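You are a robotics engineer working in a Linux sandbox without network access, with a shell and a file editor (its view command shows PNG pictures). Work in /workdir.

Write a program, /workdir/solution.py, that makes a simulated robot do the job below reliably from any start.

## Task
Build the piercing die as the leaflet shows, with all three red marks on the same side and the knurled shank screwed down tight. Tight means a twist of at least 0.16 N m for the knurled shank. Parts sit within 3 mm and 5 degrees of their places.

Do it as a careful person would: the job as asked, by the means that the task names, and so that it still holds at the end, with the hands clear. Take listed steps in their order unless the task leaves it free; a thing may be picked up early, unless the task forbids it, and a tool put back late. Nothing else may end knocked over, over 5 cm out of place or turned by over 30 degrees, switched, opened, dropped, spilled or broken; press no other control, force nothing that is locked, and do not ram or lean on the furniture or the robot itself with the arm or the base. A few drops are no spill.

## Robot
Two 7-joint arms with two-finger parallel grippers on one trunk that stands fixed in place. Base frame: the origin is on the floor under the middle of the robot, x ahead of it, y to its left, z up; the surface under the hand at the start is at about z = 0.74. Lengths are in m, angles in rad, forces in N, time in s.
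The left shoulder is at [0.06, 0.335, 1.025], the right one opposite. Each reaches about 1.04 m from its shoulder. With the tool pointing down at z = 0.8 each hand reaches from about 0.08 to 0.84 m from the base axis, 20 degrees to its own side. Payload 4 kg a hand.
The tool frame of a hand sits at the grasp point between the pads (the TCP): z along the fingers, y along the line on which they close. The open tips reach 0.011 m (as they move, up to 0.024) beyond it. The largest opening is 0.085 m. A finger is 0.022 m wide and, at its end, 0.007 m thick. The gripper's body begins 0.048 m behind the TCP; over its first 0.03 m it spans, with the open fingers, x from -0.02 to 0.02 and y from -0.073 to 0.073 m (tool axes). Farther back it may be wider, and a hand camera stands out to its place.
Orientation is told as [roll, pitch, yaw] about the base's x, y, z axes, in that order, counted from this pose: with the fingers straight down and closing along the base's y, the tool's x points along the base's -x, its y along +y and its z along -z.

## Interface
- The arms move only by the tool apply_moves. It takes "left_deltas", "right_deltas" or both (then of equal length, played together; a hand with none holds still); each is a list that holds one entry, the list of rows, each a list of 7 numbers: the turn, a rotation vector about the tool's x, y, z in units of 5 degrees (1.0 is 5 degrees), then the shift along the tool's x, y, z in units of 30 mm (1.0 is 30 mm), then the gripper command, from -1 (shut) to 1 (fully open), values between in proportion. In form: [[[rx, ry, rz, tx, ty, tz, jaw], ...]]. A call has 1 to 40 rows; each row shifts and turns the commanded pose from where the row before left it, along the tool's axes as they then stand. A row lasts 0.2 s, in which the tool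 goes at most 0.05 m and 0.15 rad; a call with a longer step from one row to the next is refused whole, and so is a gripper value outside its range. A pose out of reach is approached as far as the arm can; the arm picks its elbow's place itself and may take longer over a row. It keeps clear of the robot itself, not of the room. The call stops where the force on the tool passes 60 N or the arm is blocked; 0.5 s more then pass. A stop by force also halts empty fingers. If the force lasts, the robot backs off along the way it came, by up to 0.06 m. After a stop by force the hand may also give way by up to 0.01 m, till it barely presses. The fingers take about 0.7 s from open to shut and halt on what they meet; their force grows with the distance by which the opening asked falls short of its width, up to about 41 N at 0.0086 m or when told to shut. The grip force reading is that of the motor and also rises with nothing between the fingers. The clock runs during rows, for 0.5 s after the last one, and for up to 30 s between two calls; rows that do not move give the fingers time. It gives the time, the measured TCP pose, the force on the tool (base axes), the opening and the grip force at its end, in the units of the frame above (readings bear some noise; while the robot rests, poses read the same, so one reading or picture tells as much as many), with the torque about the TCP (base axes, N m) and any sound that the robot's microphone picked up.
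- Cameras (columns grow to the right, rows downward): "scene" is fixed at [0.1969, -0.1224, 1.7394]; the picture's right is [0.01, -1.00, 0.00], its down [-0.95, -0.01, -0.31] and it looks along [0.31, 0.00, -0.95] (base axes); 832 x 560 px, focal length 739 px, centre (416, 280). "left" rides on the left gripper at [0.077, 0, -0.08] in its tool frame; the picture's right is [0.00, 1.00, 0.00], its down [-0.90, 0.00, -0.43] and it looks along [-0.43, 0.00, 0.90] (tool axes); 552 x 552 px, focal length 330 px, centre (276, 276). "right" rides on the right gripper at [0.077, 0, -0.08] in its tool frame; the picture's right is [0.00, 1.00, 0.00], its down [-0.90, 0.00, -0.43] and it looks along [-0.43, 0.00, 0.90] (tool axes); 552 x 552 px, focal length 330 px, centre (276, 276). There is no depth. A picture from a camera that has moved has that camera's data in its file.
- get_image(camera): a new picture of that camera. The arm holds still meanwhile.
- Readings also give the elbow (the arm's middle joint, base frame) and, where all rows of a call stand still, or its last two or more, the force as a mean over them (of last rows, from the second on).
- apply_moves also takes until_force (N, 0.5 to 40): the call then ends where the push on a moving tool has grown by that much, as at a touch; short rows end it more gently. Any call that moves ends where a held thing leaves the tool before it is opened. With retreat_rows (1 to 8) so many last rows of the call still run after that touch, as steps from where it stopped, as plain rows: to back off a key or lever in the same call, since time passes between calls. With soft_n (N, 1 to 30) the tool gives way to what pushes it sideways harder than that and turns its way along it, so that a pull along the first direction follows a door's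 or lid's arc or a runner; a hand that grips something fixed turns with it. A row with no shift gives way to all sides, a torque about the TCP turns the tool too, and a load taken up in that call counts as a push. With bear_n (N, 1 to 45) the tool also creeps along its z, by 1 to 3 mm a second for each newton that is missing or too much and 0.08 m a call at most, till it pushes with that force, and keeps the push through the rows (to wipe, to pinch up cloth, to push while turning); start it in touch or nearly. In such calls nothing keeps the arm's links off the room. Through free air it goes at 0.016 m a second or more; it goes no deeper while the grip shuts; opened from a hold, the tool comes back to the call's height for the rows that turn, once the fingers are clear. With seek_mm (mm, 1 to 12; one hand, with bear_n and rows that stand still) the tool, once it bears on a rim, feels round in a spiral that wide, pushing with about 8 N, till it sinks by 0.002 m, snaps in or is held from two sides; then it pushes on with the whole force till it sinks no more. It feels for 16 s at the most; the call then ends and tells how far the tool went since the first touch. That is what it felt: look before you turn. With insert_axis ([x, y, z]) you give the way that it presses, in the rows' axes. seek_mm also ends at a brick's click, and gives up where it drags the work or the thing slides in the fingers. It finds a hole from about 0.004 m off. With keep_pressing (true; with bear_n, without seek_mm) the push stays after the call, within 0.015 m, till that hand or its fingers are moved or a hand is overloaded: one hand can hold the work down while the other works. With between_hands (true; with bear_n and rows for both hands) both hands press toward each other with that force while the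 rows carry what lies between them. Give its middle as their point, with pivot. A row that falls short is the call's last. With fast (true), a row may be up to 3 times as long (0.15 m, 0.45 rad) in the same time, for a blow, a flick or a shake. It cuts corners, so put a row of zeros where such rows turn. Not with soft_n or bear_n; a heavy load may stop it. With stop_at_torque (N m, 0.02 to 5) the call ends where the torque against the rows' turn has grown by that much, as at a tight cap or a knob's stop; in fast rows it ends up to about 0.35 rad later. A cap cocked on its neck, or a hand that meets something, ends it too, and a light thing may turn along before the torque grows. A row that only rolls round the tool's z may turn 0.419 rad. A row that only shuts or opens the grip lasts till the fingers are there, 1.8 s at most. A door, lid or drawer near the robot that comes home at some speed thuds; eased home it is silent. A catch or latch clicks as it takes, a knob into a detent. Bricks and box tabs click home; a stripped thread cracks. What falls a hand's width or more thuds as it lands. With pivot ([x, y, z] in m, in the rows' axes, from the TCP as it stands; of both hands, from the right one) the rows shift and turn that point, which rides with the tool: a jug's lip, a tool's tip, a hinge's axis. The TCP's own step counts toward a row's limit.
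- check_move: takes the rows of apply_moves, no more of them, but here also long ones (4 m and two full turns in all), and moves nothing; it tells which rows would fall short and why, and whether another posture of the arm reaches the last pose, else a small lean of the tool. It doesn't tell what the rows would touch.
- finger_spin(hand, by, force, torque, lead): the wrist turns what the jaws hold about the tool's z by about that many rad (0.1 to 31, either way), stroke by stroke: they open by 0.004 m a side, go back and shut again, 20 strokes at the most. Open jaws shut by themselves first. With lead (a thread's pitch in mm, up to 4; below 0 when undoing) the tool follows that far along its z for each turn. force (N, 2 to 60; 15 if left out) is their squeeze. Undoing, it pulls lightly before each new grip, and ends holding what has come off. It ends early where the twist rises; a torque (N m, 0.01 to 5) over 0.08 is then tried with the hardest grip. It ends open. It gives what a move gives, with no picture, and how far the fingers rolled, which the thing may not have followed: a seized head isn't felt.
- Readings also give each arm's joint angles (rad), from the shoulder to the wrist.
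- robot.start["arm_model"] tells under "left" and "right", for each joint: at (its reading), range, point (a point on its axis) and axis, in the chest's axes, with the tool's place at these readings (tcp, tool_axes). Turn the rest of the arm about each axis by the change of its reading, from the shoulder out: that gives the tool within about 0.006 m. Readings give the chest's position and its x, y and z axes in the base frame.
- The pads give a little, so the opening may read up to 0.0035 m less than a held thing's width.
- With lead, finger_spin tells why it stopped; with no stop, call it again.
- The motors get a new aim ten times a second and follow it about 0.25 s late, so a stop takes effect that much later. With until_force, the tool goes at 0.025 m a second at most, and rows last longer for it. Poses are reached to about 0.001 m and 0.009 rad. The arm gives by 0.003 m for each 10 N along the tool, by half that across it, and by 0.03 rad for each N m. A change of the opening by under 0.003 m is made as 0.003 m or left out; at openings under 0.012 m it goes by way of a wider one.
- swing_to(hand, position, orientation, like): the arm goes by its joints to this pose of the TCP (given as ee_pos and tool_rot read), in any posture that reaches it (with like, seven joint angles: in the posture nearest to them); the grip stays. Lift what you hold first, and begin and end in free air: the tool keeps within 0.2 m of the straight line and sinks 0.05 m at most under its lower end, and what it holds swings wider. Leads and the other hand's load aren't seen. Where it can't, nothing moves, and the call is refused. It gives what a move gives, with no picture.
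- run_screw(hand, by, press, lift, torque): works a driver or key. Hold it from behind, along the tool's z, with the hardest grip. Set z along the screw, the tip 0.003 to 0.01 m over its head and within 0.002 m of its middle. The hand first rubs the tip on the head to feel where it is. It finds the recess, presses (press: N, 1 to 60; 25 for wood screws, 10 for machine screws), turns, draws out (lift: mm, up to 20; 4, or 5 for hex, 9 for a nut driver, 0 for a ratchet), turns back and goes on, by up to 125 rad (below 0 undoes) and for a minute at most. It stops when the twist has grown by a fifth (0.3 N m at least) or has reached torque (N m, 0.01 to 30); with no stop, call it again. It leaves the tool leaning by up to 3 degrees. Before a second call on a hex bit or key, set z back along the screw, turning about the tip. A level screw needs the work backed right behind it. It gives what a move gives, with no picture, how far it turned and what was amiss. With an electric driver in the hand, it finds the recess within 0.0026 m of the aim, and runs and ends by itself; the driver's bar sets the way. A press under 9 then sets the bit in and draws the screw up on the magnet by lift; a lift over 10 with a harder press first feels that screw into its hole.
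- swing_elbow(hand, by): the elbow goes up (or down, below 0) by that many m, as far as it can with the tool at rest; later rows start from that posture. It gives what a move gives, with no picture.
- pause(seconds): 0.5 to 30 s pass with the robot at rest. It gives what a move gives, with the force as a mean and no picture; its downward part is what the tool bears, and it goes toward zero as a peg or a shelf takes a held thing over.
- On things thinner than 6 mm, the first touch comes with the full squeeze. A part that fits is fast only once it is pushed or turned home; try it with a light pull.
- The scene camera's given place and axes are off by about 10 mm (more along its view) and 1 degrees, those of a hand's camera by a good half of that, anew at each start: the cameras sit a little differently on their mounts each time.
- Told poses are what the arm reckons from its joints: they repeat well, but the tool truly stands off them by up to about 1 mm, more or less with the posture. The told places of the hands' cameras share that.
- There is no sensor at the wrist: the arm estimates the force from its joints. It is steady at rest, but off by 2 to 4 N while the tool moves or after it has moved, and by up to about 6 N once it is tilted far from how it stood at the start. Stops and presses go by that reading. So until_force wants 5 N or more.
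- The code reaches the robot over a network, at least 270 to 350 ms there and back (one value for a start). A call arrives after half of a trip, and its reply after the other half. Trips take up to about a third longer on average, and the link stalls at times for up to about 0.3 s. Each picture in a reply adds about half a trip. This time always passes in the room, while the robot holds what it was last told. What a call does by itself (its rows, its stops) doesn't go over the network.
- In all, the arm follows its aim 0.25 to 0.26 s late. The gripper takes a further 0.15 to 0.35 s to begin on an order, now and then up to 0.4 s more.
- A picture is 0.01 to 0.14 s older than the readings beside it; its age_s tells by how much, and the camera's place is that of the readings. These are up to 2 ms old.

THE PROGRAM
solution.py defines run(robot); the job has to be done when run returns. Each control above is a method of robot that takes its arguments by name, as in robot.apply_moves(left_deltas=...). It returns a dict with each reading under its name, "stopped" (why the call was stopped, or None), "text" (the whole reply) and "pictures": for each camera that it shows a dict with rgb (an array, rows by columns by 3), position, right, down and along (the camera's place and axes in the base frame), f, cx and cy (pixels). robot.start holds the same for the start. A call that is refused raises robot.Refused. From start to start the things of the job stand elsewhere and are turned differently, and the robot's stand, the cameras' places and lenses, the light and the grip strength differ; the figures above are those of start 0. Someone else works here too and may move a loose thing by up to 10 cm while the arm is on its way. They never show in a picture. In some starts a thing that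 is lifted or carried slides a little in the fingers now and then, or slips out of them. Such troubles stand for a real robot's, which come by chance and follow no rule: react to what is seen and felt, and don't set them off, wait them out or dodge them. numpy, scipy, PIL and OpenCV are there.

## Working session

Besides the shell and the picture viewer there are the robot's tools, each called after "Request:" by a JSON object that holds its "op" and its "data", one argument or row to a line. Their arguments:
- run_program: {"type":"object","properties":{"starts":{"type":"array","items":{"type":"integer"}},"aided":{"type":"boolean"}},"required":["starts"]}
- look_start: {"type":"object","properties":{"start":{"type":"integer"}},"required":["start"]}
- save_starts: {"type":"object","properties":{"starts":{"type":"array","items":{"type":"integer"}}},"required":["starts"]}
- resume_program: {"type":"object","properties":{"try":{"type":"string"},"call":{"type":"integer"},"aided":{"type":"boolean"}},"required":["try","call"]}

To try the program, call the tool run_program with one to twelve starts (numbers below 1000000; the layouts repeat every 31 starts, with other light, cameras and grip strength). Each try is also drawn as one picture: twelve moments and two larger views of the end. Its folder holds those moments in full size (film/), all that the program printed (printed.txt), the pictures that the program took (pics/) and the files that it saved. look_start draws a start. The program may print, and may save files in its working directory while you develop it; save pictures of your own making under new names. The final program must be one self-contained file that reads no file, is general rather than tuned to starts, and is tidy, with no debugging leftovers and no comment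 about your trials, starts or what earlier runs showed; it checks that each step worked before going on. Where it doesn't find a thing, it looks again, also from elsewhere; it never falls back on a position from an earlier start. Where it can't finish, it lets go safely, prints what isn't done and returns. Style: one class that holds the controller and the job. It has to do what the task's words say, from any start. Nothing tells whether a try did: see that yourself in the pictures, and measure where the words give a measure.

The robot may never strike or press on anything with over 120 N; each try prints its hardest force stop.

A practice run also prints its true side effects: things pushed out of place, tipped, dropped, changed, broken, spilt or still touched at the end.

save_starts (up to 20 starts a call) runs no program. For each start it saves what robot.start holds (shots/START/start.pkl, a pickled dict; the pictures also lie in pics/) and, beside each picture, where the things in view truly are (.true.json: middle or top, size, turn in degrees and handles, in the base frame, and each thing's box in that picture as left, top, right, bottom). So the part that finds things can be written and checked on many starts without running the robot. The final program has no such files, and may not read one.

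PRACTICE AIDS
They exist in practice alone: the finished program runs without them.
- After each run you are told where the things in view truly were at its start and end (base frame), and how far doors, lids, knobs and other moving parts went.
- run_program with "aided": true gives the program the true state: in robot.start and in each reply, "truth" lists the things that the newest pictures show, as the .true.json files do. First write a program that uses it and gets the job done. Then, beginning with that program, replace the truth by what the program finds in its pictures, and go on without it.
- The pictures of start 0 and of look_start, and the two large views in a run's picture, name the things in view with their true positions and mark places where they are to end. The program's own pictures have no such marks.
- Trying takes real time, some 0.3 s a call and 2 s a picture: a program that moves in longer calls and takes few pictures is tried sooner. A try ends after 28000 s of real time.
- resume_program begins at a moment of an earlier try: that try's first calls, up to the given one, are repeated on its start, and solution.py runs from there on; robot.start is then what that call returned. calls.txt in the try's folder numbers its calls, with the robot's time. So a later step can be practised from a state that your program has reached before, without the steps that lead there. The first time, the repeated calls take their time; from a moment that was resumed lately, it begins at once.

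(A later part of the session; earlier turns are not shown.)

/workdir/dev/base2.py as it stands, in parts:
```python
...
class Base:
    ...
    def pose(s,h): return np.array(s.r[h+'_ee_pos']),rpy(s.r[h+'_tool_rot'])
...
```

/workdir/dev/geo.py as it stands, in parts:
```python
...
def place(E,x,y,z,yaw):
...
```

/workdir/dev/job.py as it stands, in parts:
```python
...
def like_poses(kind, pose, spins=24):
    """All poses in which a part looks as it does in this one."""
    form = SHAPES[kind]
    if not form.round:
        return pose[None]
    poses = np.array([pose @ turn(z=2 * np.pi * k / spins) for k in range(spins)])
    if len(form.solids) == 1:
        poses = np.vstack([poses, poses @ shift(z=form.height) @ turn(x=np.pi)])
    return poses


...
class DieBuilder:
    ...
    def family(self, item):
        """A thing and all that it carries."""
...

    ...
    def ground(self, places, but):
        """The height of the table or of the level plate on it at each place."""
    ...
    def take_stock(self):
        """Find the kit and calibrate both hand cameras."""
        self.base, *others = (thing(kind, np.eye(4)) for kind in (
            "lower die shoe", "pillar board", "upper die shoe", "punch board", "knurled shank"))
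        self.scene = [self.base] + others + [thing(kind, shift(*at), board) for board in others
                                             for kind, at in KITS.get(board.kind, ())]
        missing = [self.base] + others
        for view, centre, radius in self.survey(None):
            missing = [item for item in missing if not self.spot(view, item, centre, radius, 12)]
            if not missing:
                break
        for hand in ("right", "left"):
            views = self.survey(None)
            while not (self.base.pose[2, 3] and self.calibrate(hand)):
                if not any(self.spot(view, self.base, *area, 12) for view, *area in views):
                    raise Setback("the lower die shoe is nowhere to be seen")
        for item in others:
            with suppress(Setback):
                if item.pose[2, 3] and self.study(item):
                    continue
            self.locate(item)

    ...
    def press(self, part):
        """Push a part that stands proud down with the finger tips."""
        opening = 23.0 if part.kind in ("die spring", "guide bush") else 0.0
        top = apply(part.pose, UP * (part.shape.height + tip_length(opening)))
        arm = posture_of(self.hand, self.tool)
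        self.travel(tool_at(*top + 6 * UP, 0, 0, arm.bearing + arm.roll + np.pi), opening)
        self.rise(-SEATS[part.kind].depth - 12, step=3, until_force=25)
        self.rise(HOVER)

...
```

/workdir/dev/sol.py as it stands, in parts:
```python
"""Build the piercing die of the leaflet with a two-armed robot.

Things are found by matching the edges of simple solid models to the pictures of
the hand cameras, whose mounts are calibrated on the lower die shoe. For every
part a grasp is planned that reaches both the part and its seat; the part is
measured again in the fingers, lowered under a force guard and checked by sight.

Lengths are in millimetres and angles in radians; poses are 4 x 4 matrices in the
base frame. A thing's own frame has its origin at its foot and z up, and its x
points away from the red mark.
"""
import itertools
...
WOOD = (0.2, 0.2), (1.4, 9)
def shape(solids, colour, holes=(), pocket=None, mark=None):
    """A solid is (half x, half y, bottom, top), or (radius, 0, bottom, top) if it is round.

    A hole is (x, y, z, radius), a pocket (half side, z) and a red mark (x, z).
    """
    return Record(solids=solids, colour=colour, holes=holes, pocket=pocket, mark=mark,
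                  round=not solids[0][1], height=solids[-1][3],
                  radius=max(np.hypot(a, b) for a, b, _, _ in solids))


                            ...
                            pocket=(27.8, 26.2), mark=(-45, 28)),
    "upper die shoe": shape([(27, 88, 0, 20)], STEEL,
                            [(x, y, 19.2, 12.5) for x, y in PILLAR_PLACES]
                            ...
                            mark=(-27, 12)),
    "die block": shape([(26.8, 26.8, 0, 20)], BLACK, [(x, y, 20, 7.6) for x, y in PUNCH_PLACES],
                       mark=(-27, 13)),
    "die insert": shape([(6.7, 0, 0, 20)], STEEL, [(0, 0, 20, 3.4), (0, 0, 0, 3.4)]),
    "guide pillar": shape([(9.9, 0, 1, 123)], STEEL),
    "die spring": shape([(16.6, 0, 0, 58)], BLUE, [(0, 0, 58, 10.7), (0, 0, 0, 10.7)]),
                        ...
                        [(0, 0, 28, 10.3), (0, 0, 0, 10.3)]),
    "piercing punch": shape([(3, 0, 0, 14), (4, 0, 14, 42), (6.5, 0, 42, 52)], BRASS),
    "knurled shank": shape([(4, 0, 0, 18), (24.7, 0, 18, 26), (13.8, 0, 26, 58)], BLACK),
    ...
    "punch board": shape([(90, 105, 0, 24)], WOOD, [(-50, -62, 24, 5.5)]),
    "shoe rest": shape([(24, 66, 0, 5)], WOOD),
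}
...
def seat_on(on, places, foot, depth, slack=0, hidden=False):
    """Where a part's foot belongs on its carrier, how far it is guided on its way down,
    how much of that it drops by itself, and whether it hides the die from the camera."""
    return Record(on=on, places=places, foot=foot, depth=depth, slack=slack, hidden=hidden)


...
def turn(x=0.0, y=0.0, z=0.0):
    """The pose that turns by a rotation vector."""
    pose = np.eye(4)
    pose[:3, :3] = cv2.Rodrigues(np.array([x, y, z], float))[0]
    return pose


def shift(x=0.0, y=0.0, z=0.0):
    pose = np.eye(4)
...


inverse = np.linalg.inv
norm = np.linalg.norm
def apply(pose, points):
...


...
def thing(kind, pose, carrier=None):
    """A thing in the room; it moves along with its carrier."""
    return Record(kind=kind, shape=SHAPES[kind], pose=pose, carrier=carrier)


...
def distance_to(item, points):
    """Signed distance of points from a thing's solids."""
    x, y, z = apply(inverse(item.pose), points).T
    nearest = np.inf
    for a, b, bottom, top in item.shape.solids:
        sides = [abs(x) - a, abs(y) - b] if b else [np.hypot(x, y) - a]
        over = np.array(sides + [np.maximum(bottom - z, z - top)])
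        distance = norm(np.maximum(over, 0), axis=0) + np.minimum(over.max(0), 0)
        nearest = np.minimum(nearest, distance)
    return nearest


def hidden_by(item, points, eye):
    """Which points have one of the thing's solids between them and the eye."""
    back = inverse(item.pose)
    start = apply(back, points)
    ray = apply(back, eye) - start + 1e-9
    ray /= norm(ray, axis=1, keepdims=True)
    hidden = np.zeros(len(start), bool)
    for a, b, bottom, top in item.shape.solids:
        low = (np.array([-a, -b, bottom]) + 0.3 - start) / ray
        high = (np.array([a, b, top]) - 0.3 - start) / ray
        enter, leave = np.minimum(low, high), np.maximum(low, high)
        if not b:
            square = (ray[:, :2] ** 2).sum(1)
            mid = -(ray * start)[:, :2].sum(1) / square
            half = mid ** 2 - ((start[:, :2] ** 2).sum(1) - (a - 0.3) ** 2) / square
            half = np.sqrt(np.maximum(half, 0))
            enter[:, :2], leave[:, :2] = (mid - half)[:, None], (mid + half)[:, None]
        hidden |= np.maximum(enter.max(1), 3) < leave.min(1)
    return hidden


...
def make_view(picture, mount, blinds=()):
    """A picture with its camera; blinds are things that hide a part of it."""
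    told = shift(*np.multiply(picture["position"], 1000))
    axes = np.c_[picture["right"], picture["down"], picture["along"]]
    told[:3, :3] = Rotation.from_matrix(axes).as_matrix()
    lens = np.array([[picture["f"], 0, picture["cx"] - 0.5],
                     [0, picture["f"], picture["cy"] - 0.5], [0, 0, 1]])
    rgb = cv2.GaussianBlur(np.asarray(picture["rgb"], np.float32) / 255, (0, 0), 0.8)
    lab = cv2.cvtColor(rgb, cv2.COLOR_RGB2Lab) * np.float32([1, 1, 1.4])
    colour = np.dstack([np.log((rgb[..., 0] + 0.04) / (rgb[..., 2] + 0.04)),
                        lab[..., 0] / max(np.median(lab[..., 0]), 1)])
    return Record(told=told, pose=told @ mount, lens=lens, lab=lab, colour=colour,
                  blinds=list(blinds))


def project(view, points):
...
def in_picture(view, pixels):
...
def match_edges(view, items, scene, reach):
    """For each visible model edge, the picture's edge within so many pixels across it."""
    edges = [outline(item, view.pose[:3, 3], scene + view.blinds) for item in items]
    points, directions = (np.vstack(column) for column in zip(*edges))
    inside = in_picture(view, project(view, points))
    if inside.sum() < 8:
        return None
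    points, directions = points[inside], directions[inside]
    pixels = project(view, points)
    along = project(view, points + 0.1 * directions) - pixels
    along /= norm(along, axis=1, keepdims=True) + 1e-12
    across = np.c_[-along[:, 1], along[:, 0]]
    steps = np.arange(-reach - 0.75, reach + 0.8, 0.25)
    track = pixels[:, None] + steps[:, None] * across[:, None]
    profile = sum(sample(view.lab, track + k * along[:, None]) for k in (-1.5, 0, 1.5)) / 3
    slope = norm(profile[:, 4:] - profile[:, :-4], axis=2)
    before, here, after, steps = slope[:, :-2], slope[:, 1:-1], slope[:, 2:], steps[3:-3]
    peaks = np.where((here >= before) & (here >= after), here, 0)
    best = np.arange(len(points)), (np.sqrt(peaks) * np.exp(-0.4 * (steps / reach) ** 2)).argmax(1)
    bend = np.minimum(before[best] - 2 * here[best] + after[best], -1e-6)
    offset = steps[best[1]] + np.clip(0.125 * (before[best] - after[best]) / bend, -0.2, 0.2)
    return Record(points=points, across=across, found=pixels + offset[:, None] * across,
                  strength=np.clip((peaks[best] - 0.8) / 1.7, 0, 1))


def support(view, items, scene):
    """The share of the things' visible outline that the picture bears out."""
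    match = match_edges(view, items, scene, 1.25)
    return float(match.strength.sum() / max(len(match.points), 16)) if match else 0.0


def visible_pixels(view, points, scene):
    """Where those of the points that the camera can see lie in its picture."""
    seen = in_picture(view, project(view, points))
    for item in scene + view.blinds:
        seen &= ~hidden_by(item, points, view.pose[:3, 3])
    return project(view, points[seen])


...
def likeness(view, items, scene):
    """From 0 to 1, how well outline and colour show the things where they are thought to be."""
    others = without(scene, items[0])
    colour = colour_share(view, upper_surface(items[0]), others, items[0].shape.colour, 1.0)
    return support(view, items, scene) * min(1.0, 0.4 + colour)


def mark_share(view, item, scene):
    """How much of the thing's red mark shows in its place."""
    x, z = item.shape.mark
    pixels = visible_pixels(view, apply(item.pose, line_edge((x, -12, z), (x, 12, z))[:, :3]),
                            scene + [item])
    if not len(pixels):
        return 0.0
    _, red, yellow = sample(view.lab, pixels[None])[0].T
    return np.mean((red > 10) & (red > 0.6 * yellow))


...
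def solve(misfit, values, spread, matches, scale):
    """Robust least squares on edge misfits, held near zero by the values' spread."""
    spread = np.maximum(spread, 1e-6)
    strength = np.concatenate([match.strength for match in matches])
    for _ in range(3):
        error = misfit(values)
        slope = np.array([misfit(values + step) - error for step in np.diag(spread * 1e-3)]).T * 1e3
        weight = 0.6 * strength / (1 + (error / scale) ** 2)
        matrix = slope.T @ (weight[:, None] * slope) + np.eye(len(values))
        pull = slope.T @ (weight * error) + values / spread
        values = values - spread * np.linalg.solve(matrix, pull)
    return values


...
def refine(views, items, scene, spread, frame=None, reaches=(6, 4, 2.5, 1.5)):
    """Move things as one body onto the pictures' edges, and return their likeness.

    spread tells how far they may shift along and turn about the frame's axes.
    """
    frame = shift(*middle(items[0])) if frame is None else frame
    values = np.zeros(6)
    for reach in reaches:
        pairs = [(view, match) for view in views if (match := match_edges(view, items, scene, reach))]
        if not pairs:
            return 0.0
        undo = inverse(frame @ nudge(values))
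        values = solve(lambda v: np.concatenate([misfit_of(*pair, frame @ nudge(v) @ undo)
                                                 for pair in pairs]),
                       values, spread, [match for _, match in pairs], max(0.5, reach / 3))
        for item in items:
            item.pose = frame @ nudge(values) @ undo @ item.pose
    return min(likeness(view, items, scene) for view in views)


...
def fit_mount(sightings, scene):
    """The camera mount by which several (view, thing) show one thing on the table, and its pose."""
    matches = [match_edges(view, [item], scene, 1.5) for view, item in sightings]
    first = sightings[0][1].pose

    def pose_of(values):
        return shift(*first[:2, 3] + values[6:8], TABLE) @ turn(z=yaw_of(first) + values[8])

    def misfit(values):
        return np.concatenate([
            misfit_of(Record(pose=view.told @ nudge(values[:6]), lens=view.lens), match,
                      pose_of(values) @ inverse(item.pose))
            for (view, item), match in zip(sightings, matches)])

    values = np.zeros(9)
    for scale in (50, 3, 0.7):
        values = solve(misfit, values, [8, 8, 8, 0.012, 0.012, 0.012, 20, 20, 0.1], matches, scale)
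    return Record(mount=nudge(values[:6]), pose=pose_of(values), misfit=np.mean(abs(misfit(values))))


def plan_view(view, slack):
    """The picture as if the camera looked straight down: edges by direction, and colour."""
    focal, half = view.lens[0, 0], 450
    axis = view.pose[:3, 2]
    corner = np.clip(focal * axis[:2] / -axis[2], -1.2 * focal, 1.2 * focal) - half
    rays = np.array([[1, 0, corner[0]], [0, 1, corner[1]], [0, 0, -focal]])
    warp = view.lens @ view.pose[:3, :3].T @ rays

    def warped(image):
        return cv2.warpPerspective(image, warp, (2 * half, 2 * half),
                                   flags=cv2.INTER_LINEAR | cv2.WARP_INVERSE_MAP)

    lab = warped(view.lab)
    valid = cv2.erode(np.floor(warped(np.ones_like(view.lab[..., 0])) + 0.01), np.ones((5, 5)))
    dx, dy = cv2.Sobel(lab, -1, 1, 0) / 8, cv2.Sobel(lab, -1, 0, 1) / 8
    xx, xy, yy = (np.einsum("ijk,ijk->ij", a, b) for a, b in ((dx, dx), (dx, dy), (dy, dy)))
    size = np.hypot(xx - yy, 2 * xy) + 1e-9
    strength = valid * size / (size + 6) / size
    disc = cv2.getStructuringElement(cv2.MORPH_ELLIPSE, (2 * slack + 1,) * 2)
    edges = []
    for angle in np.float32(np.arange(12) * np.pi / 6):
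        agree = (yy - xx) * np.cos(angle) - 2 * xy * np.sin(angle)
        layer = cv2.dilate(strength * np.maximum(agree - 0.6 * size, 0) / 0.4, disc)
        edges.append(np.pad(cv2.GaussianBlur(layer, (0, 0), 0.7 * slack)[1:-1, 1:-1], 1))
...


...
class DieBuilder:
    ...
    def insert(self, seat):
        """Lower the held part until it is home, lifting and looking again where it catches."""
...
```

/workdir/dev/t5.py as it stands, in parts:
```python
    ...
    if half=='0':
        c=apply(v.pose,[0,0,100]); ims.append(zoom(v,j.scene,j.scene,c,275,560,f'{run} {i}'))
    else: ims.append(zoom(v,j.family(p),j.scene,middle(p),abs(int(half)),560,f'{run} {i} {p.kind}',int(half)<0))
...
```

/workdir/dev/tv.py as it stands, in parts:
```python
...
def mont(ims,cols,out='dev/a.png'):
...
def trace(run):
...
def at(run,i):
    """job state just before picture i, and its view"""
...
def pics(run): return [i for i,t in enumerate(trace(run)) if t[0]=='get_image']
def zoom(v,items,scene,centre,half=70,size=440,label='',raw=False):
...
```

```bash
cd /workdir && grep -v "^left\|^chest\|elbow\|joint" runs/006_start0/printed.txt | cut -c1-330 | head -40; python - <<'E'
import sys; sys.path.insert(0,'dev')
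from tv import *
# rectified views of the empty rest
ims=[]
for run in ['008_start0','008_start5','008_start2']:
    T=trace(run); P=pics(run)
    k=[i for i in P if T[i][3]['held'] and T[i][3]['held'].part.kind=='upper die shoe']
    if not k: continue
    up=[t for t in T[P[P.index(k[0])-1]][3]['scene'] if t.kind=='upper die shoe'][0].pose
    c=[]
    for i in P[P.index(k[0])+1:][:40]:
        j,v=at(run,i); px=project(v,apply(up,[[x,y,-20] for x in(-35,35) for y in(-70,70)]))
        if v.blinds and in_picture(v,px).all() and px[:,1].max()<400: c.append((norm(v.pose[:3,3]-up[:3,3]),i))
    for d,i in sorted(c)[:2]:
        j,v=at(run,i)
        its=[Record(shape=shape([(22,66,0,5)],WOOD),pose=up@shift(z=-20))]+[Record(shape=shape([(32,5,0,20)],WOOD),pose=up@shift(y=y,z=-20)) for y in(-45,45)]
        ims.append(zoom(v,its,its,apply(up,[0,0,-10]),110,500,f'{run} {i}'))
mont(ims[:3],3)
E
```

```text
{'by': 6.3, 'force': 15, 'torque': 0.22, 'lead': 1.5}
spin r 485.9 z 0.9044 err [ 0.5  0.1 -1.3] [  -8    8 3129] F [0.1, -0.9, 0.5] w 0.042 0.1  ['fingers rolled: 6.301', 'strokes: 3']
[0.005, 0.005, 3.12] [0.11, -0.1, 0.01] -0.546 ['stopped', 'text', 't', 'chest position', 'chest axes', 'fingers rolled', 'strokes', 'truth', 'pictures']
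   TRUTH [([0.529, -0.098, 0.872], 0, 21.0)]
   TRUTH [([0.529, -0.098, 0.836], 0, -90.0), ([0.53, -0.1, 0.754], 0, -90.0)]
{'by': 31, 'force': 15, 'torque': 0.22, 'lead': 1.5}
spin r 550.6 z 0.9015 err [-1.3 -0.8 -4.2] [ 14  -6 159] F [1.4, -0.4, -0.2] w 0.0425 0.0  ['fingers rolled: 15.533', 'strokes: 6']
[0.014, -0.007, 0.15] [0.29, 0.1, 0.14] -3.04 ['stopped', 'text', 't', 'chest position', 'chest axes', 'fingers rolled', 'strokes', 'truth', 'pictures']
   TRUTH [([0.529, -0.099, 0.868], 0, -149.0)]
   TRUTH [([0.529, -0.099, 0.836], 0, -90.0), ([0.53, -0.1, 0.754], 0, -90.0)]
{'by': 6, 'force': 15, 'torque': 0.22, 'lead': 1.5}
spin r 578.3 z 0.9020 err [-0.3 -1.9 -3.7] [   7  -20 1170] F [-0.3, -0.6, 0.5] w 0.0427 0.0 the twist at the wrist rose to the torque asked for ['fingers rolled: 2.496', 'strokes: 3', 'stopped: the twist at the wrist rose to the torque asked for']
[-0.005, -0.019, 1.161] [0.36, -0.15, -0.03] -2.164 ['stopped', 'text', 't', 'chest position', 'chest axes', 'fingers rolled', 'strokes', 'truth', 'pictures']
   TRUTH [([0.529, -0.099, 0.867], 0, 31.0)]
   TRUTH [([0.529, -0.099, 0.836], 0, -89.0), ([0.53, -0.1, 0.754], 0, -90.0)]
```

View /workdir/dev/a.png

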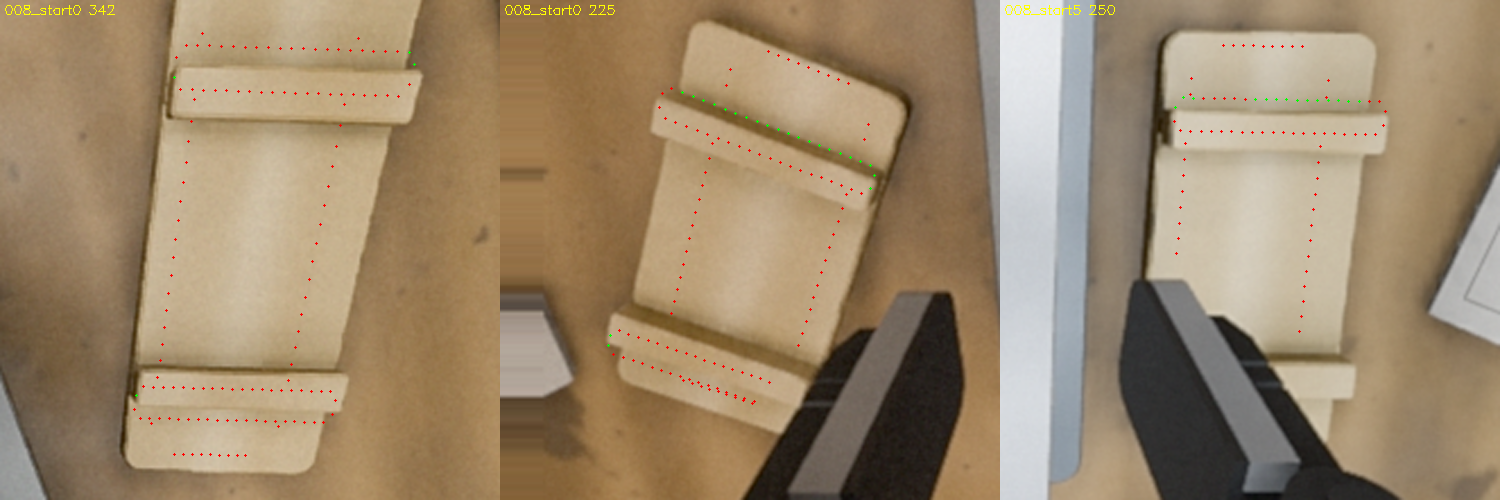

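```bash
cd /workdir && cp dev/vision.py dev/vision_v1.py && cp dev/job.py dev/job_v1.py && cat > dev/vision.py <<'E'
"""Build the piercing die of the leaflet with a two-armed robot.

Things are found by matching the edges of simple solid models to the pictures of
the hand cameras, whose mounts are calibrated on the lower die shoe. For every
part a grip is planned that reaches both the part and its seat; the part is
looked at again in the fingers, lowered under a force guard and checked by sight.

Lengths are in millimetres and angles in radians; poses are 4 x 4 matrices in the
base frame. A thing's own frame has its origin at its foot and z up, and its x
points away from the red mark.
"""
import itertools
from contextlib import suppress
from types import SimpleNamespace as Record

import cv2
import numpy as np
from numpy.linalg import inv as inverse, norm
from scipy.spatial.transform import Rotation

TABLE = 740.0
UP = np.array([0.0, 0.0, 1.0])
PILLAR_PLACES = [(0, -66), (0, 66)]
PUNCH_PLACES = [(8.5, 14.72), (8.5, -14.72), (-17, 0)]

# Least and most of log(red / blue) and of lightness, both relative to the table's.
STEEL = (-0.9, 0.3), (-0.33, 9)
BLACK = (-0.9, 0), (-0.15, 1.1)
BLUE = (-9, 0), (-0.85, 9)
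BRASS = (0.1, 0), (9, 9)
WOOD = (-0.42, 0.2), (0.5, 9)


def shape(solids, colour, holes=(), pocket=None, mark=None):
    """A solid is (half x, half y, bottom, top), or (radius, 0, bottom, top) if it is round.

    A hole is (x, y, z, radius), a pocket (half side, z) and a red mark (x, z).
    """
    radius, height = max(np.hypot(a, b) for a, b, _, _ in solids), solids[-1][3]
    return Record(solids=solids, colour=colour, holes=holes, pocket=pocket, mark=mark,
                  round=not solids[0][1], height=height, radius=radius,
                  size=np.hypot(radius, height / 2))


SHAPES = {
    "lower die shoe": shape([(51.2, 91.2, 0, 28)], STEEL,
                            [(x, y, 26.7, 10.25) for x, y in PILLAR_PLACES],
                            pocket=(28, 27), mark=(-45, 28)),
    "upper die shoe": shape([(26.9, 87.7, 0, 19.6)], STEEL,
                            [(x, y, 18.5, 12.6) for x, y in PILLAR_PLACES]
                            + [(x, y, 19.5, 4.5) for x, y in PUNCH_PLACES] + [(0, 0, 19.5, 5.1)],
                            mark=(-27, 12)),
    "die block": shape([(26.8, 26.8, 0, 19.8)], BLACK,
                       [(x, y, 19.7, 7.4) for x, y in PUNCH_PLACES], mark=(-27, 13)),
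    "die insert": shape([(6.6, 0, 0.3, 20)], STEEL, [(0, 0, 20, 3.1), (0, 0, 0.3, 3.1)]),
    "guide pillar": shape([(9.9, 0, 1, 123)], STEEL),
    "die spring": shape([(16.8, 0, 0.3, 58)], BLUE, [(0, 0, 58, 10.5), (0, 0, 0.3, 10.5)]),
    "guide bush": shape([(12.3, 0, 0.6, 18), (17.5, 0, 18, 28)], BRASS,
                        [(0, 0, 28, 10.3), (0, 0, 0.6, 10.5)]),
    "piercing punch": shape([(3, 0, 0, 14), (4.2, 0, 14, 42), (6.25, 0, 42, 52)], BRASS),
    "knurled shank": shape([(4, 0, 0, 18.5), (24.7, 0, 18.5, 26), (13.7, 0, 26, 57.6)], BLACK),
    "pillar board": shape([(64.8, 99.8, 0, 19.7)], WOOD, [(34, y, 19.7, 10.7) for y in (10, 70)]),
    "punch board": shape([(89.7, 104.8, 0, 23.7)], WOOD, [(-50, -62, 23.7, 5.3)]),
    "shoe rest": shape([(32, 70, 0, 6)], WOOD),
    "rest rail": shape([(32, 6, 0, 14)], WOOD),
}

# How the kit is laid out: kind and foot in the frame of the board.
KITS = {
    "pillar board": [("guide pillar", (34, y, 4)) for y in (10, 70)]
    + [("die spring", (x, -62, 20)) for x in (34, -34)]
    + [("guide bush", (-34, y, 20)) for y in (2, 70)],
    "punch board": [("die block", (-50, 55, 24))]
    + [("die insert", (16, y, 24)) for y in (70, 22, -26)]
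    + [("piercing punch", (64, y, 4)) for y in (70, 22, -26)],
}
REST = [("shoe rest", (0, 0, -20)), ("rest rail", (0, 40, -14)), ("rest rail", (0, -40, -14))]
REST_HEIGHT = 20


def step_of(on, places, foot, depth, drops, overlap):
    """Where a part's foot belongs on its carrier, how far it is guided on its way down,
    how much of that it may drop by itself, and how far the fingers reach over its top."""
    return Record(on=on, places=places, foot=foot, depth=depth, drops=drops, overlap=overlap)


# The leaflet's steps in their order.
STEPS = {
    "die block": step_of("lower die shoe", [(0, 0)], 22, 6, [0], 12),
    "die insert": step_of("die block", PUNCH_PLACES, 0, 20, [13, 16], 12),
    "guide pillar": step_of("lower die shoe", PILLAR_PLACES, 6, 22, [0], 28),
    "die spring": step_of("guide pillar", [(0, 0)], 22, 102, [0, 25], 20),
    "upper die shoe": step_of("lower die shoe", [(0, 0)], 86, 44, [0], 20),
    "guide bush": step_of("guide pillar", [(0, 0)], 82, 42, [5, 14, 24], 13),
    "piercing punch": step_of("upper die shoe", PUNCH_PLACES, -22, 42, [6, 20], 14),
    "knurled shank": step_of("upper die shoe", [(0, 0)], 18, 2, [0], 22),
}
THREAD_PITCH, THREAD_LENGTH, TORQUE = 1.5, 6, 0.24

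SIDES = {"left": 1, "right": -1}
SHOULDER, UPPER_ARM, FOREARM, WRIST_TO_TOOL = (60, 335, 1025), 421, 314, 309.5
CAMERA = (77, 0, -80)
OPEN, HOVER = 85.0, 45.0
ATTEMPTS = 12
POKES = [(0, 0), (0, 0), (1.5, 0), (-1.5, 0), (0, 1.5), (0, -1.5)]
CALIBRATION_VIEWS = [(-1.5, 170, (0, 0)), (-0.5, 110, (0, 25)), (0.4, 170, (40, -50)),
                     (1.6, 110, (10, 0))]


# ---------------------------------------------------------------- geometry

def turn(x=0.0, y=0.0, z=0.0):
    """The pose that turns by a rotation vector."""
    pose = np.eye(4)
    pose[:3, :3] = cv2.Rodrigues(np.array([x, y, z], float))[0]
    return pose


def shift(x=0.0, y=0.0, z=0.0):
    pose = np.eye(4)
    pose[:3, 3] = x, y, z
    return pose


def nudge(values):
    """The motion for three shifts and a rotation vector."""
    return shift(*values[:3]) @ turn(*values[3:])


def apply(pose, points):
    return np.asarray(points, float) @ pose[:3, :3].T + pose[:3, 3]


def rotation_of(pose):
    return Rotation.from_matrix(pose[:3, :3]).as_rotvec()


def yaw_of(pose):
    return np.arctan2(pose[1, 0] - pose[0, 1], pose[0, 0] + pose[1, 1])


def tilt_of(pose):
    return np.arccos(np.clip(pose[2, 2], -1, 1))


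def is_near(pose, other, distance, angle):
    error = inverse(pose) @ other
    return norm(error[:3, 3]) < distance and norm(rotation_of(error)) < angle


def wrapped(angle):
    return (angle + np.pi) % (2 * np.pi) - np.pi


def unit(vectors):
    return vectors / (norm(vectors, axis=-1, keepdims=True) + 1e-12)


def grid_around(centre, radius, step):
    ticks = np.arange(-radius, radius + step, step)
    return np.stack(np.meshgrid(ticks, ticks), -1).reshape(-1, 2) + np.asarray(centre)[:2]


def thing(kind, pose, carrier=None):
    """A thing in the room; it moves along with its carrier."""
    return Record(kind=kind, shape=SHAPES[kind], pose=pose, carrier=carrier)


def middle(item):
    return item.pose[:3, 3] + item.pose[:3, 2] * item.shape.height / 2


def without(items, *others):
    return [item for item in items if not any(item is other for other in others)]


def distance_to(item, points):
    """Signed distance of points from a thing's solids."""
    x, y, z = apply(inverse(item.pose), points).T
    nearest = np.inf
    for a, b, bottom, top in item.shape.solids:
        sides = [abs(x) - a, abs(y) - b] if b else [np.hypot(x, y) - a]
        over = np.array(sides + [np.maximum(bottom - z, z - top)])
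        distance = norm(np.maximum(over, 0), axis=0) + np.minimum(over.max(0), 0)
        nearest = np.minimum(nearest, distance)
    return nearest


def hidden_by(item, points, eye):
    """Which points have one of the thing's solids between them and the eye."""
    start = (points - item.pose[:3, 3]) @ item.pose[:3, :3]
    ray = unit((eye - points) @ item.pose[:3, :3] + 1e-9)
    hidden = np.zeros(len(start), bool)
    for a, b, bottom, top in item.shape.solids:
        low = (np.array([-a, -b, bottom]) + 0.3 - start) / ray
        high = (np.array([a, b, top]) - 0.3 - start) / ray
        enter, leave = np.minimum(low, high), np.maximum(low, high)
        if not b:
            square = (ray[:, :2] ** 2).sum(1)
            mid = -(ray * start)[:, :2].sum(1) / square
            half = mid ** 2 - ((start[:, :2] ** 2).sum(1) - (a - 0.3) ** 2) / square
            half = np.sqrt(np.maximum(half, 0))
            enter[:, :2], leave[:, :2] = (mid - half)[:, None], (mid + half)[:, None]
        hidden |= np.maximum(enter.max(1), 3) < leave.min(1)
    return hidden


def in_sight(points, eye, items):
    """Which points none of the things hides from the eye."""
    seen, rays = np.ones(len(points), bool), unit(points - eye)
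    for item in items:
        way = middle(item) - eye
        if (way @ way - (rays @ way) ** 2 < item.shape.size ** 2).any():
            seen &= ~hidden_by(item, points, eye)
    return seen


def circle_edge(x, y, z, radius):
    """Edge samples are rows of a point and the stretch of edge that it stands for."""
    angle, step = np.linspace(0, 2 * np.pi, int(14 + 1.5 * radius), endpoint=False, retstep=True)
    cos, sin = radius * np.cos(angle), radius * np.sin(angle)
    return np.array([x + cos, y + sin, z + 0 * angle, -step * sin, step * cos, 0 * angle]).T


def line_edge(start, end):
    way = np.subtract(end, start)
    count = int(np.clip(norm(way) / 2, 2, 24))
    along = (np.arange(count)[:, None] + 0.5) / count
    return np.hstack([start + along * way, np.tile(way / count, (count, 1))])


def rectangle_edges(a, b, z):
    trim = 0.12 * b
    return ([line_edge((s * a, trim - b, z), (s * a, b - trim, z)) for s in (-1, 1)]
            + [line_edge((trim - a, s * b, z), (a - trim, s * b, z)) for s in (-1, 1)])


def outline(item, eye, others=()):
    """The thing's edges as seen from the eye: points, stretches and how clearly each shows.

    Edges with the thing itself on both sides count little, as they often lack contrast.
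    """
    local_eye = (eye - item.pose[:3, 3]) @ item.pose[:3, :3]
    edges = [circle_edge(*hole) for hole in item.shape.holes]
    if item.shape.pocket:
        side, z = item.shape.pocket
        edges += rectangle_edges(side, side, z)
    openings = sum(map(len, edges))
    for a, b, bottom, top in item.shape.solids:
        if b:
            edges += rectangle_edges(a, b, top)
            edges += rectangle_edges(a, b, bottom) if tilt_of(item.pose) > 0.1 else []
            continue
        edges += [circle_edge(0, 0, bottom, a), circle_edge(0, 0, top, a)]
        if norm(local_eye[:2]) > 1.5 * a:
            bearing = np.arctan2(local_eye[1], local_eye[0])
            for side in (-1, 1):
                angle = bearing + side * np.arccos(a / norm(local_eye[:2]))
                x, y = a * np.cos(angle), a * np.sin(angle)
                edges.append(line_edge((x, y, bottom), (x, y, top)))
    edges = np.vstack(edges)
    points, stretches = apply(item.pose, edges[:, :3]), edges[:, 3:] @ item.pose[:3, :3].T
    behind, aside = 3 * points - 2 * eye, 3.5 * unit(np.cross(points - eye, stretches))
    inner = hidden_by(item, behind + aside, eye) & hidden_by(item, behind - aside, eye)
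    inner[:openings] = False
    seen = in_sight(points, eye, [item] + without(others, item))
    return points[seen], stretches[seen], np.where(inner, 0.3, 1.0)[seen]


def outlines(items, eye, others):
    return [np.concatenate(column) for column in zip(*(outline(item, eye, others) for item in items))]


def surface(item, scale=1.0):
    """Points all over a thing's surface, or so much nearer to its axis."""
    edges = []
    for a, b, bottom, top in item.shape.solids:
        for z in np.linspace(bottom, top, 2 + int((top - bottom) / 15)):
            edges += (rectangle_edges(a, b, z) + [line_edge((0, -b, z), (0, b, z))] if b
                      else [circle_edge(0, 0, z, a)])
    return apply(item.pose, np.vstack([edge[::2, :3] for edge in edges]) * (scale, scale, 1))


def laid(kind, attitude):
    """The pose of a thing turned so, on the plane z = 0 with its middle over the origin."""
    item = thing(kind, attitude)
    lift = -surface(item)[:, 2].min() if tilt_of(attitude) > 0.001 else 0
    return shift(*-middle(item)[:2], lift) @ attitude


def resting_poses(kind):
    """The ways in which a thing lies on level ground, upright first."""
    form, tilts = SHAPES[kind], {0.0}
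    if form.round:
        rims = [(s * a, z) for a, _, *ends in form.solids for z in ends for s in (-1, 1)]
        hull = cv2.convexHull(np.float32(rims))[:, 0]
        sides = np.float64(np.roll(hull, -1, axis=0) - hull)
        tilts |= {round(abs(np.arctan2(dz, dr)), 4) for dr, dz in sides if np.hypot(dr, dz) > 16}
    return [laid(kind, turn(y=tilt)) for tilt in sorted(tilts) if tilt < 3 or len(form.solids) > 1]


def leaning_poses(kind):
    """Some ways in which a part that has fallen may lean on other things."""
    if SHAPES[kind].round:
        return [laid(kind, turn(y=tilt)) for tilt in (0.4, 1.0, 2.3)]
    return [laid(kind, turn(*tilt * axis)) for tilt in (-0.8, -0.35, 0.35, 0.8)
            for axis in np.eye(3)[:2] if kind in STEPS]


def like_poses(kind, pose, spins=24):
    """All poses in which a part looks as it does in this one."""
    form = SHAPES[kind]
    if not form.round:
        return pose[None]
    poses = np.array([pose @ turn(z=2 * np.pi * k / spins) for k in range(spins)])
    if len(form.solids) == 1:
        poses = np.vstack([poses, poses @ shift(z=sum(form.solids[0][2:])) @ turn(x=np.pi)])
    return poses


# ---------------------------------------------------------------- pictures

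def make_view(picture, mount, blinds=()):
    """A picture with its camera; blinds are things that hide a part of it."""
    told = shift(*np.multiply(picture["position"], 1000))
    axes = np.c_[picture["right"], picture["down"], picture["along"]]
    told[:3, :3] = Rotation.from_matrix(axes).as_matrix()
    lens = np.array([[picture["f"], 0, picture["cx"] - 0.5],
                     [0, picture["f"], picture["cy"] - 0.5], [0, 0, 1]])
    rgb = cv2.GaussianBlur(np.asarray(picture["rgb"], np.float32) / 255, (0, 0), 0.8)
    lab = cv2.cvtColor(rgb, cv2.COLOR_RGB2Lab) * np.float32([1, 1, 1.4])
    light = lab[..., 0] / max(np.median(lab[..., 0]), 1)
    tint = np.log((rgb[..., 0] + 0.04) / (rgb[..., 2] + 0.04))
    tint -= np.percentile(tint[light >= 0.4 * np.median(light)], 75)
    return Record(told=told, pose=told @ mount, lens=lens, lab=lab, blinds=list(blinds),
                  colour=np.dstack([tint, light]), fresh=np.ones_like(tint))


def project(view, points):
    rays = (points - view.pose[:3, 3]) @ view.pose[:3, :3] @ view.lens.T
    return rays[:, :2] / np.maximum(rays[:, 2:], 1)


def sample(image, pixels):
    pixels = np.float32(pixels)
    return cv2.remap(image, pixels[..., 0], pixels[..., 1], cv2.INTER_CUBIC,
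                     borderMode=cv2.BORDER_REPLICATE)


def in_picture(view, points):
    pixels = project(view, points)
    return ((pixels > 4) & (pixels < np.array(view.lab.shape[1::-1]) - 5)).all(1)


def visible_pixels(view, points, scene):
    """Where those of the points that the camera can see lie in its picture."""
    seen = in_picture(view, points) & in_sight(points, view.pose[:3, 3], scene + view.blinds)
    return project(view, points[seen])


def discounting(view, scene):
    """The view in which the edges of known things count little."""
    points, stretches, _ = outlines(scene, view.pose[:3, 3], scene)
    inside = in_picture(view, points)
    ends = [project(view, (points + side * stretches)[inside]) for side in (-0.5, 0.5)]
    fresh = cv2.polylines(view.fresh.copy(), np.int32(np.rint(np.stack(ends, 1))), False, 0.3, 3)
    return Record(**{**vars(view), "fresh": fresh})


def match_edges(view, items, scene, reach):
    """For each visible model edge, the picture's edge within so many pixels across it."""
    edges = outlines(items, view.pose[:3, 3], scene + view.blinds)
    inside = in_picture(view, edges[0])
    if inside.sum() < 8:
        return None
    points, stretches, weights = (column[inside] for column in edges)
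    pixels = project(view, points)
    along = project(view, points + stretches) - pixels
    lengths, along = weights * norm(along, axis=1), unit(along)
    across = along[:, ::-1] * (-1, 1)
    steps = np.arange(-reach - 0.75, reach + 0.8, 0.25)
    track = pixels[:, None] + steps[:, None] * across[:, None]
    lanes = [sample(view.lab, track + k * along[:, None]) for k in (-1.25, 0, 1.25)]
    profile = sum(lanes) / 3
    slope = norm(profile[:, 4:] - profile[:, :-4], axis=2)
    askew = norm(lanes[2] - lanes[0], axis=2)[:, 3:-3] / 2.5
    before, here, after, steps = slope[:, :-2], slope[:, 1:-1], slope[:, 2:], steps[3:-3]
    peaks = np.where((here >= before) & (here >= after), np.maximum(here - 1.5 * askew, 0), 0)
    best = np.arange(len(points)), (np.sqrt(peaks) * np.exp(-0.4 * (steps / reach) ** 2)).argmax(1)
    bend = np.minimum(before[best] - 2 * here[best] + after[best], -1e-6)
    offset = steps[best[1]] + np.clip(0.125 * (before[best] - after[best]) / bend, -0.2, 0.2)
    found = pixels + offset[:, None] * across
    strength = np.clip((peaks[best] - 0.5) / 1.5, 0, 1) * sample(view.fresh, found[None])[0]
    return Record(points=points, across=across, found=found, lengths=lengths, strength=strength)


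def support(view, items, scene):
    """The share of the things' visible outline that the picture bears out."""
    match = match_edges(view, items, scene, 1.5)
    return float(match.strength @ match.lengths / max(match.lengths.sum(), 30)) if match else 0.0


def evidence(view, item, scene):
    """The length of a thing's outline that the picture bears out, less that which it lacks."""
    match = match_edges(view, [item], scene, 1.25)
    return float((2 * match.strength - 1) @ match.lengths) if match else 0.0


def has_colour(values, colour):
    return ((values >= colour[0]) & (values <= colour[1])).all(-1)


def colour_share(view, points, scene, colour):
    pixels = visible_pixels(view, points, scene)
    return has_colour(sample(view.colour, pixels[None]), colour).mean() if len(pixels) else 1.0


def likeness(view, items, scene):
    """From 0 to 1, how well outline and colour show the things where they are thought to be."""
    main = items[0]
    colour = colour_share(view, surface(main, 0.75), without(scene, main), main.shape.colour)
    return support(view, items, scene) * min(1.0, 0.6 + 2 * colour)


def mark_share(view, item, scene):
    """How much of the thing's red mark shows in its place."""
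    x, z = item.shape.mark
    pixels = visible_pixels(view, apply(item.pose, line_edge((x, -12, z), (x, 12, z))[:, :3]),
                            scene + [item])
    if not len(pixels):
        return 0.0
    _, red, yellow = sample(view.lab, pixels[None])[0].T
    return np.mean((red > 10) & (red > 0.6 * yellow))


def solve(misfit, values, spread, matches, scale):
    """Robust least squares on edge misfits, held near zero by the values' spread."""
    spread = np.maximum(spread, 1e-6)
    trust = np.concatenate([match.strength * np.minimum(match.lengths / 6, 0.6) for match in matches])
    for _ in range(3):
        error = misfit(values)
        slope = np.array([misfit(values + step) - error for step in np.diag(spread * 1e-3)]).T * 1e3
        weight = trust / (1 + (error / scale) ** 2)
        matrix = slope.T @ (weight[:, None] * slope) + np.eye(len(values))
        pull = slope.T @ (weight * error) + values / spread
        values = values - spread * np.linalg.solve(matrix, pull)
    return values


def misfit_of(view, match, motion):
    return ((project(view, apply(motion, match.points)) - match.found) * match.across).sum(1)


def refine(views, items, scene, spread, frame=None, reaches=(6, 4, 2.5, 1.5)):
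    """Move things as one body onto the pictures' edges, and return their likeness.

    spread tells how far they may shift along and turn about the frame's axes.
    """
    frame = shift(*middle(items[0])) if frame is None else frame
    values = np.zeros(6)
    for reach in reaches:
        pairs = [(view, match) for view in views if (match := match_edges(view, items, scene, reach))]
        if not pairs:
            return 0.0
        undo = inverse(frame @ nudge(values))
        values = solve(lambda v: np.concatenate([misfit_of(*pair, frame @ nudge(v) @ undo)
                                                 for pair in pairs]),
                       values, spread, [match for _, match in pairs], max(0.5, reach / 3))
        for item in items:
            item.pose = frame @ nudge(values) @ undo @ item.pose
    return min(likeness(view, items, scene) for view in views)


def turned_to_mark(views, item, pose, scene):
    """Of a marked plate's like turns about a pose, the one that its holes and mark bear out."""
    def merit(other):
        return 0.01 * np.cos(yaw_of(other.pose) - yaw_of(item.pose)) + sum(
            support(view, [other], scene) + 0.2 * mark_share(view, other, scene) for view in views)

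    a, b, _, _ = item.shape.solids[0]
    angles = np.arange(0, 6, np.pi / 2 if a == b else np.pi)
    return max((thing(item.kind, pose @ turn(z=angle)) for angle in angles), key=merit).pose


def fit_mount(sightings, scene):
    """The camera mount by which several (view, thing) show one thing on the table, and its pose."""
    matches = [match_edges(view, [item], scene, 1.5) for view, item in sightings]
    first = sightings[0][1].pose

    def pose_of(values):
        return shift(*first[:2, 3] + values[6:8], TABLE) @ turn(z=yaw_of(first) + values[8])

    def misfit(values):
        return np.concatenate([
            misfit_of(Record(pose=view.told @ nudge(values[:6]), lens=view.lens), match,
                      pose_of(values) @ inverse(item.pose))
            for (view, item), match in zip(sightings, matches)])

    values = np.zeros(9)
    for scale in (50, 3, 0.7):
        values = solve(misfit, values, [8, 8, 8, 0.012, 0.012, 0.012, 20, 20, 0.1], matches, scale)
    return Record(mount=nudge(values[:6]), pose=pose_of(values), misfit=np.mean(abs(misfit(values))))


def plan_view(view, slack):
    """The picture as if the camera looked straight down: edges by direction, and colour."""
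    focal, half = view.lens[0, 0], 450
    axis = view.pose[:3, 2]
    corner = np.clip(focal * axis[:2] / -axis[2], -1.2 * focal, 1.2 * focal) - half
    rays = np.array([[1, 0, corner[0]], [0, 1, corner[1]], [0, 0, -focal]])
    warp = view.lens @ view.pose[:3, :3].T @ rays

    def warped(image):
        return cv2.warpPerspective(image, warp, (2 * half, 2 * half),
                                   flags=cv2.INTER_LINEAR | cv2.WARP_INVERSE_MAP)

    lab = warped(view.lab)
    valid = cv2.erode(np.floor(warped(np.ones_like(view.fresh)) + 0.01), np.ones((5, 5)))
    dx, dy = cv2.Sobel(lab, -1, 1, 0) / 8, cv2.Sobel(lab, -1, 0, 1) / 8
    xx, xy, yy = (np.einsum("ijk,ijk->ij", a, b) for a, b in ((dx, dx), (dx, dy), (dy, dy)))
    size = np.hypot(xx - yy, 2 * xy)
    strength = valid * warped(view.fresh) / (size + 6)
    disc = cv2.getStructuringElement(cv2.MORPH_ELLIPSE, (2 * slack + 1,) * 2)
    edges = []
    for angle in np.float32(np.arange(12) * np.pi / 6):
        agree = (yy - xx) * np.cos(angle) - 2 * xy * np.sin(angle)
        layer = cv2.dilate(strength * np.maximum(agree - 0.6 * size, 0) / 0.4, disc)
        edges.append(np.pad(cv2.GaussianBlur(layer, (0, 0), 0.7 * slack)[1:-1, 1:-1], 1))
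    return Record(focal=focal, corner=corner, edges=np.array(edges),
                  colour=np.where(valid[..., None] > 0, warped(view.colour), np.nan))


def rough_poses(view, group, attitudes, ground, centre, radius):
    """Poses near the centre at which the outline of group(pose), seen from above, fits best."""
    form, eye = group(np.eye(4))[0].shape, view.pose[:3, 3]
    step = np.clip(form.radius / 12, 1.5, 5)
    zoom = view.lens[0, 0] / (eye[2] - TABLE)
    flat = plan_view(view, int(np.clip(round(0.7 * step * zoom), 1, 6)))

    def cells(points, places):
        scale = np.float32(flat.focal / np.maximum(eye[2] - points[:, 2], 20))
        return tuple(np.clip(np.float32(points[:, k] - eye[k]) * scale + places[:, k, None] * scale
                             - np.float32(flat.corner[k] - 0.5), 0, len(flat.colour) - 1).astype(np.int32)
                     for k in (1, 0))

    tinted = cv2.blur(np.float32(has_colour(flat.colour, form.colour)), (5, 5))
    tinted = cv2.dilate(tinted, np.ones((9 + int(12 * zoom),) * 2)) > 0.5
    grid = np.float32(grid_around(centre, radius, step))
    found = []
    for attitude, (level, places) in itertools.product(attitudes, ground(grid)):
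        crown = middle(group(shift(z=level) @ attitude)[0]) + attitude[:3, 2] * form.height / 4
        places = places[tinted[cells(crown[None] * UP, places)][:, 0]]
        spins = 1 if form.round and abs(attitude[2, 2]) > 0.999 else np.clip(3 * form.size // step, 24, 72)
        for yaw in np.arange(spins if len(places) else 0) * 2 * np.pi / spins:
            items = group(shift(z=level) @ turn(z=yaw) @ attitude)
            points, stretches, weights = outlines(items, UP * (level + 2000), items)
            run = np.cumsum(weights * norm(stretches[:, :2], axis=1) ** 0.5)
            chosen = np.searchsorted(run, np.linspace(0, run[-1], min(len(run), 80)))
            layer = np.int32(np.rint(np.arctan2(stretches[:, 1], stretches[:, 0]) * 12 / np.pi)) % 12
            scores = flat.edges[(layer[chosen], *cells(points[chosen], places))].mean(1)
            for _ in range(3):
                best = scores.argmax()
                found.append((float(scores[best]), shift(*places[best]) @ items[0].pose))
                scores[norm(places - places[best], axis=1) < 10] = 0
    poses = []
    for score, pose in sorted(found, key=lambda entry: -entry[0])[:200]:
        if score > 0.25 and not any(is_near(pose, other, 10, 0.3) for other in poses):
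            poses.append(pose)
            yield pose


def plausibility(view, item, scene):
    """Less than 1 for a thing that is mostly hidden or not surrounded by wood."""
    points = outline(item, view.pose[:3, 3])[0]
    seen = len(visible_pixels(view, points, without(scene, item))) / max(len(points), 1)
    ring = circle_edge(*middle(item)[:2], TABLE, item.shape.size + 25)[:, :3]
    return min(1.0, 0.5 + seen) * min(1.0, 0.6 + colour_share(view, ring, scene, WOOD))


def search(views, family, scene, ground, centre, radius):
    """Poses at which pictures show a thing with what it carries, as (quality, pose), best first.

    ground tells for a grid of places on which levels the thing could rest at each.
    """
    def group(pose):
        return [thing(item.kind, pose @ inverse(family[0].pose) @ item.pose) for item in family]

    def fitted(pose, some_views, spread):
        items = group(pose)
        quality = refine(some_views, items, scene + items, spread, reaches=(9, 6, 4, 2.5, 1.5)[small:])
        quality *= max(plausibility(view, items[0], scene + items) for view in some_views)
        return quality - 0.06 * (spread is free), items[0].pose

    kind, small = family[0].kind, family[0].shape.round
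    lean = 0.3 if kind in STEPS else 0.03
    level, free = (5, 5, 0, 0, 0, 0.1), (12, 12, 12, lean, lean, 0.1)
    views = [discounting(view, scene) if small else view for view in views]
    hits, resting = [], resting_poses(kind)
    for attitudes, view in itertools.product((resting, leaning_poses(kind)), views):
        if not attitudes or any(quality > 0.85 for quality, _ in hits):
            break
        for pose in itertools.islice(rough_poses(view, group, attitudes, ground, centre, radius), 12):
            if attitudes is resting:
                hits.append(fitted(pose, views, level))
                if hits[-1][0] > 0.95:
                    break
            quality, pose = fitted(pose, [view], free)
            if quality > 0.45:
                hits.append(fitted(pose, views, free))
    return sorted(hits, key=lambda hit: -hit[0])
E
```

```text
(no output)
```

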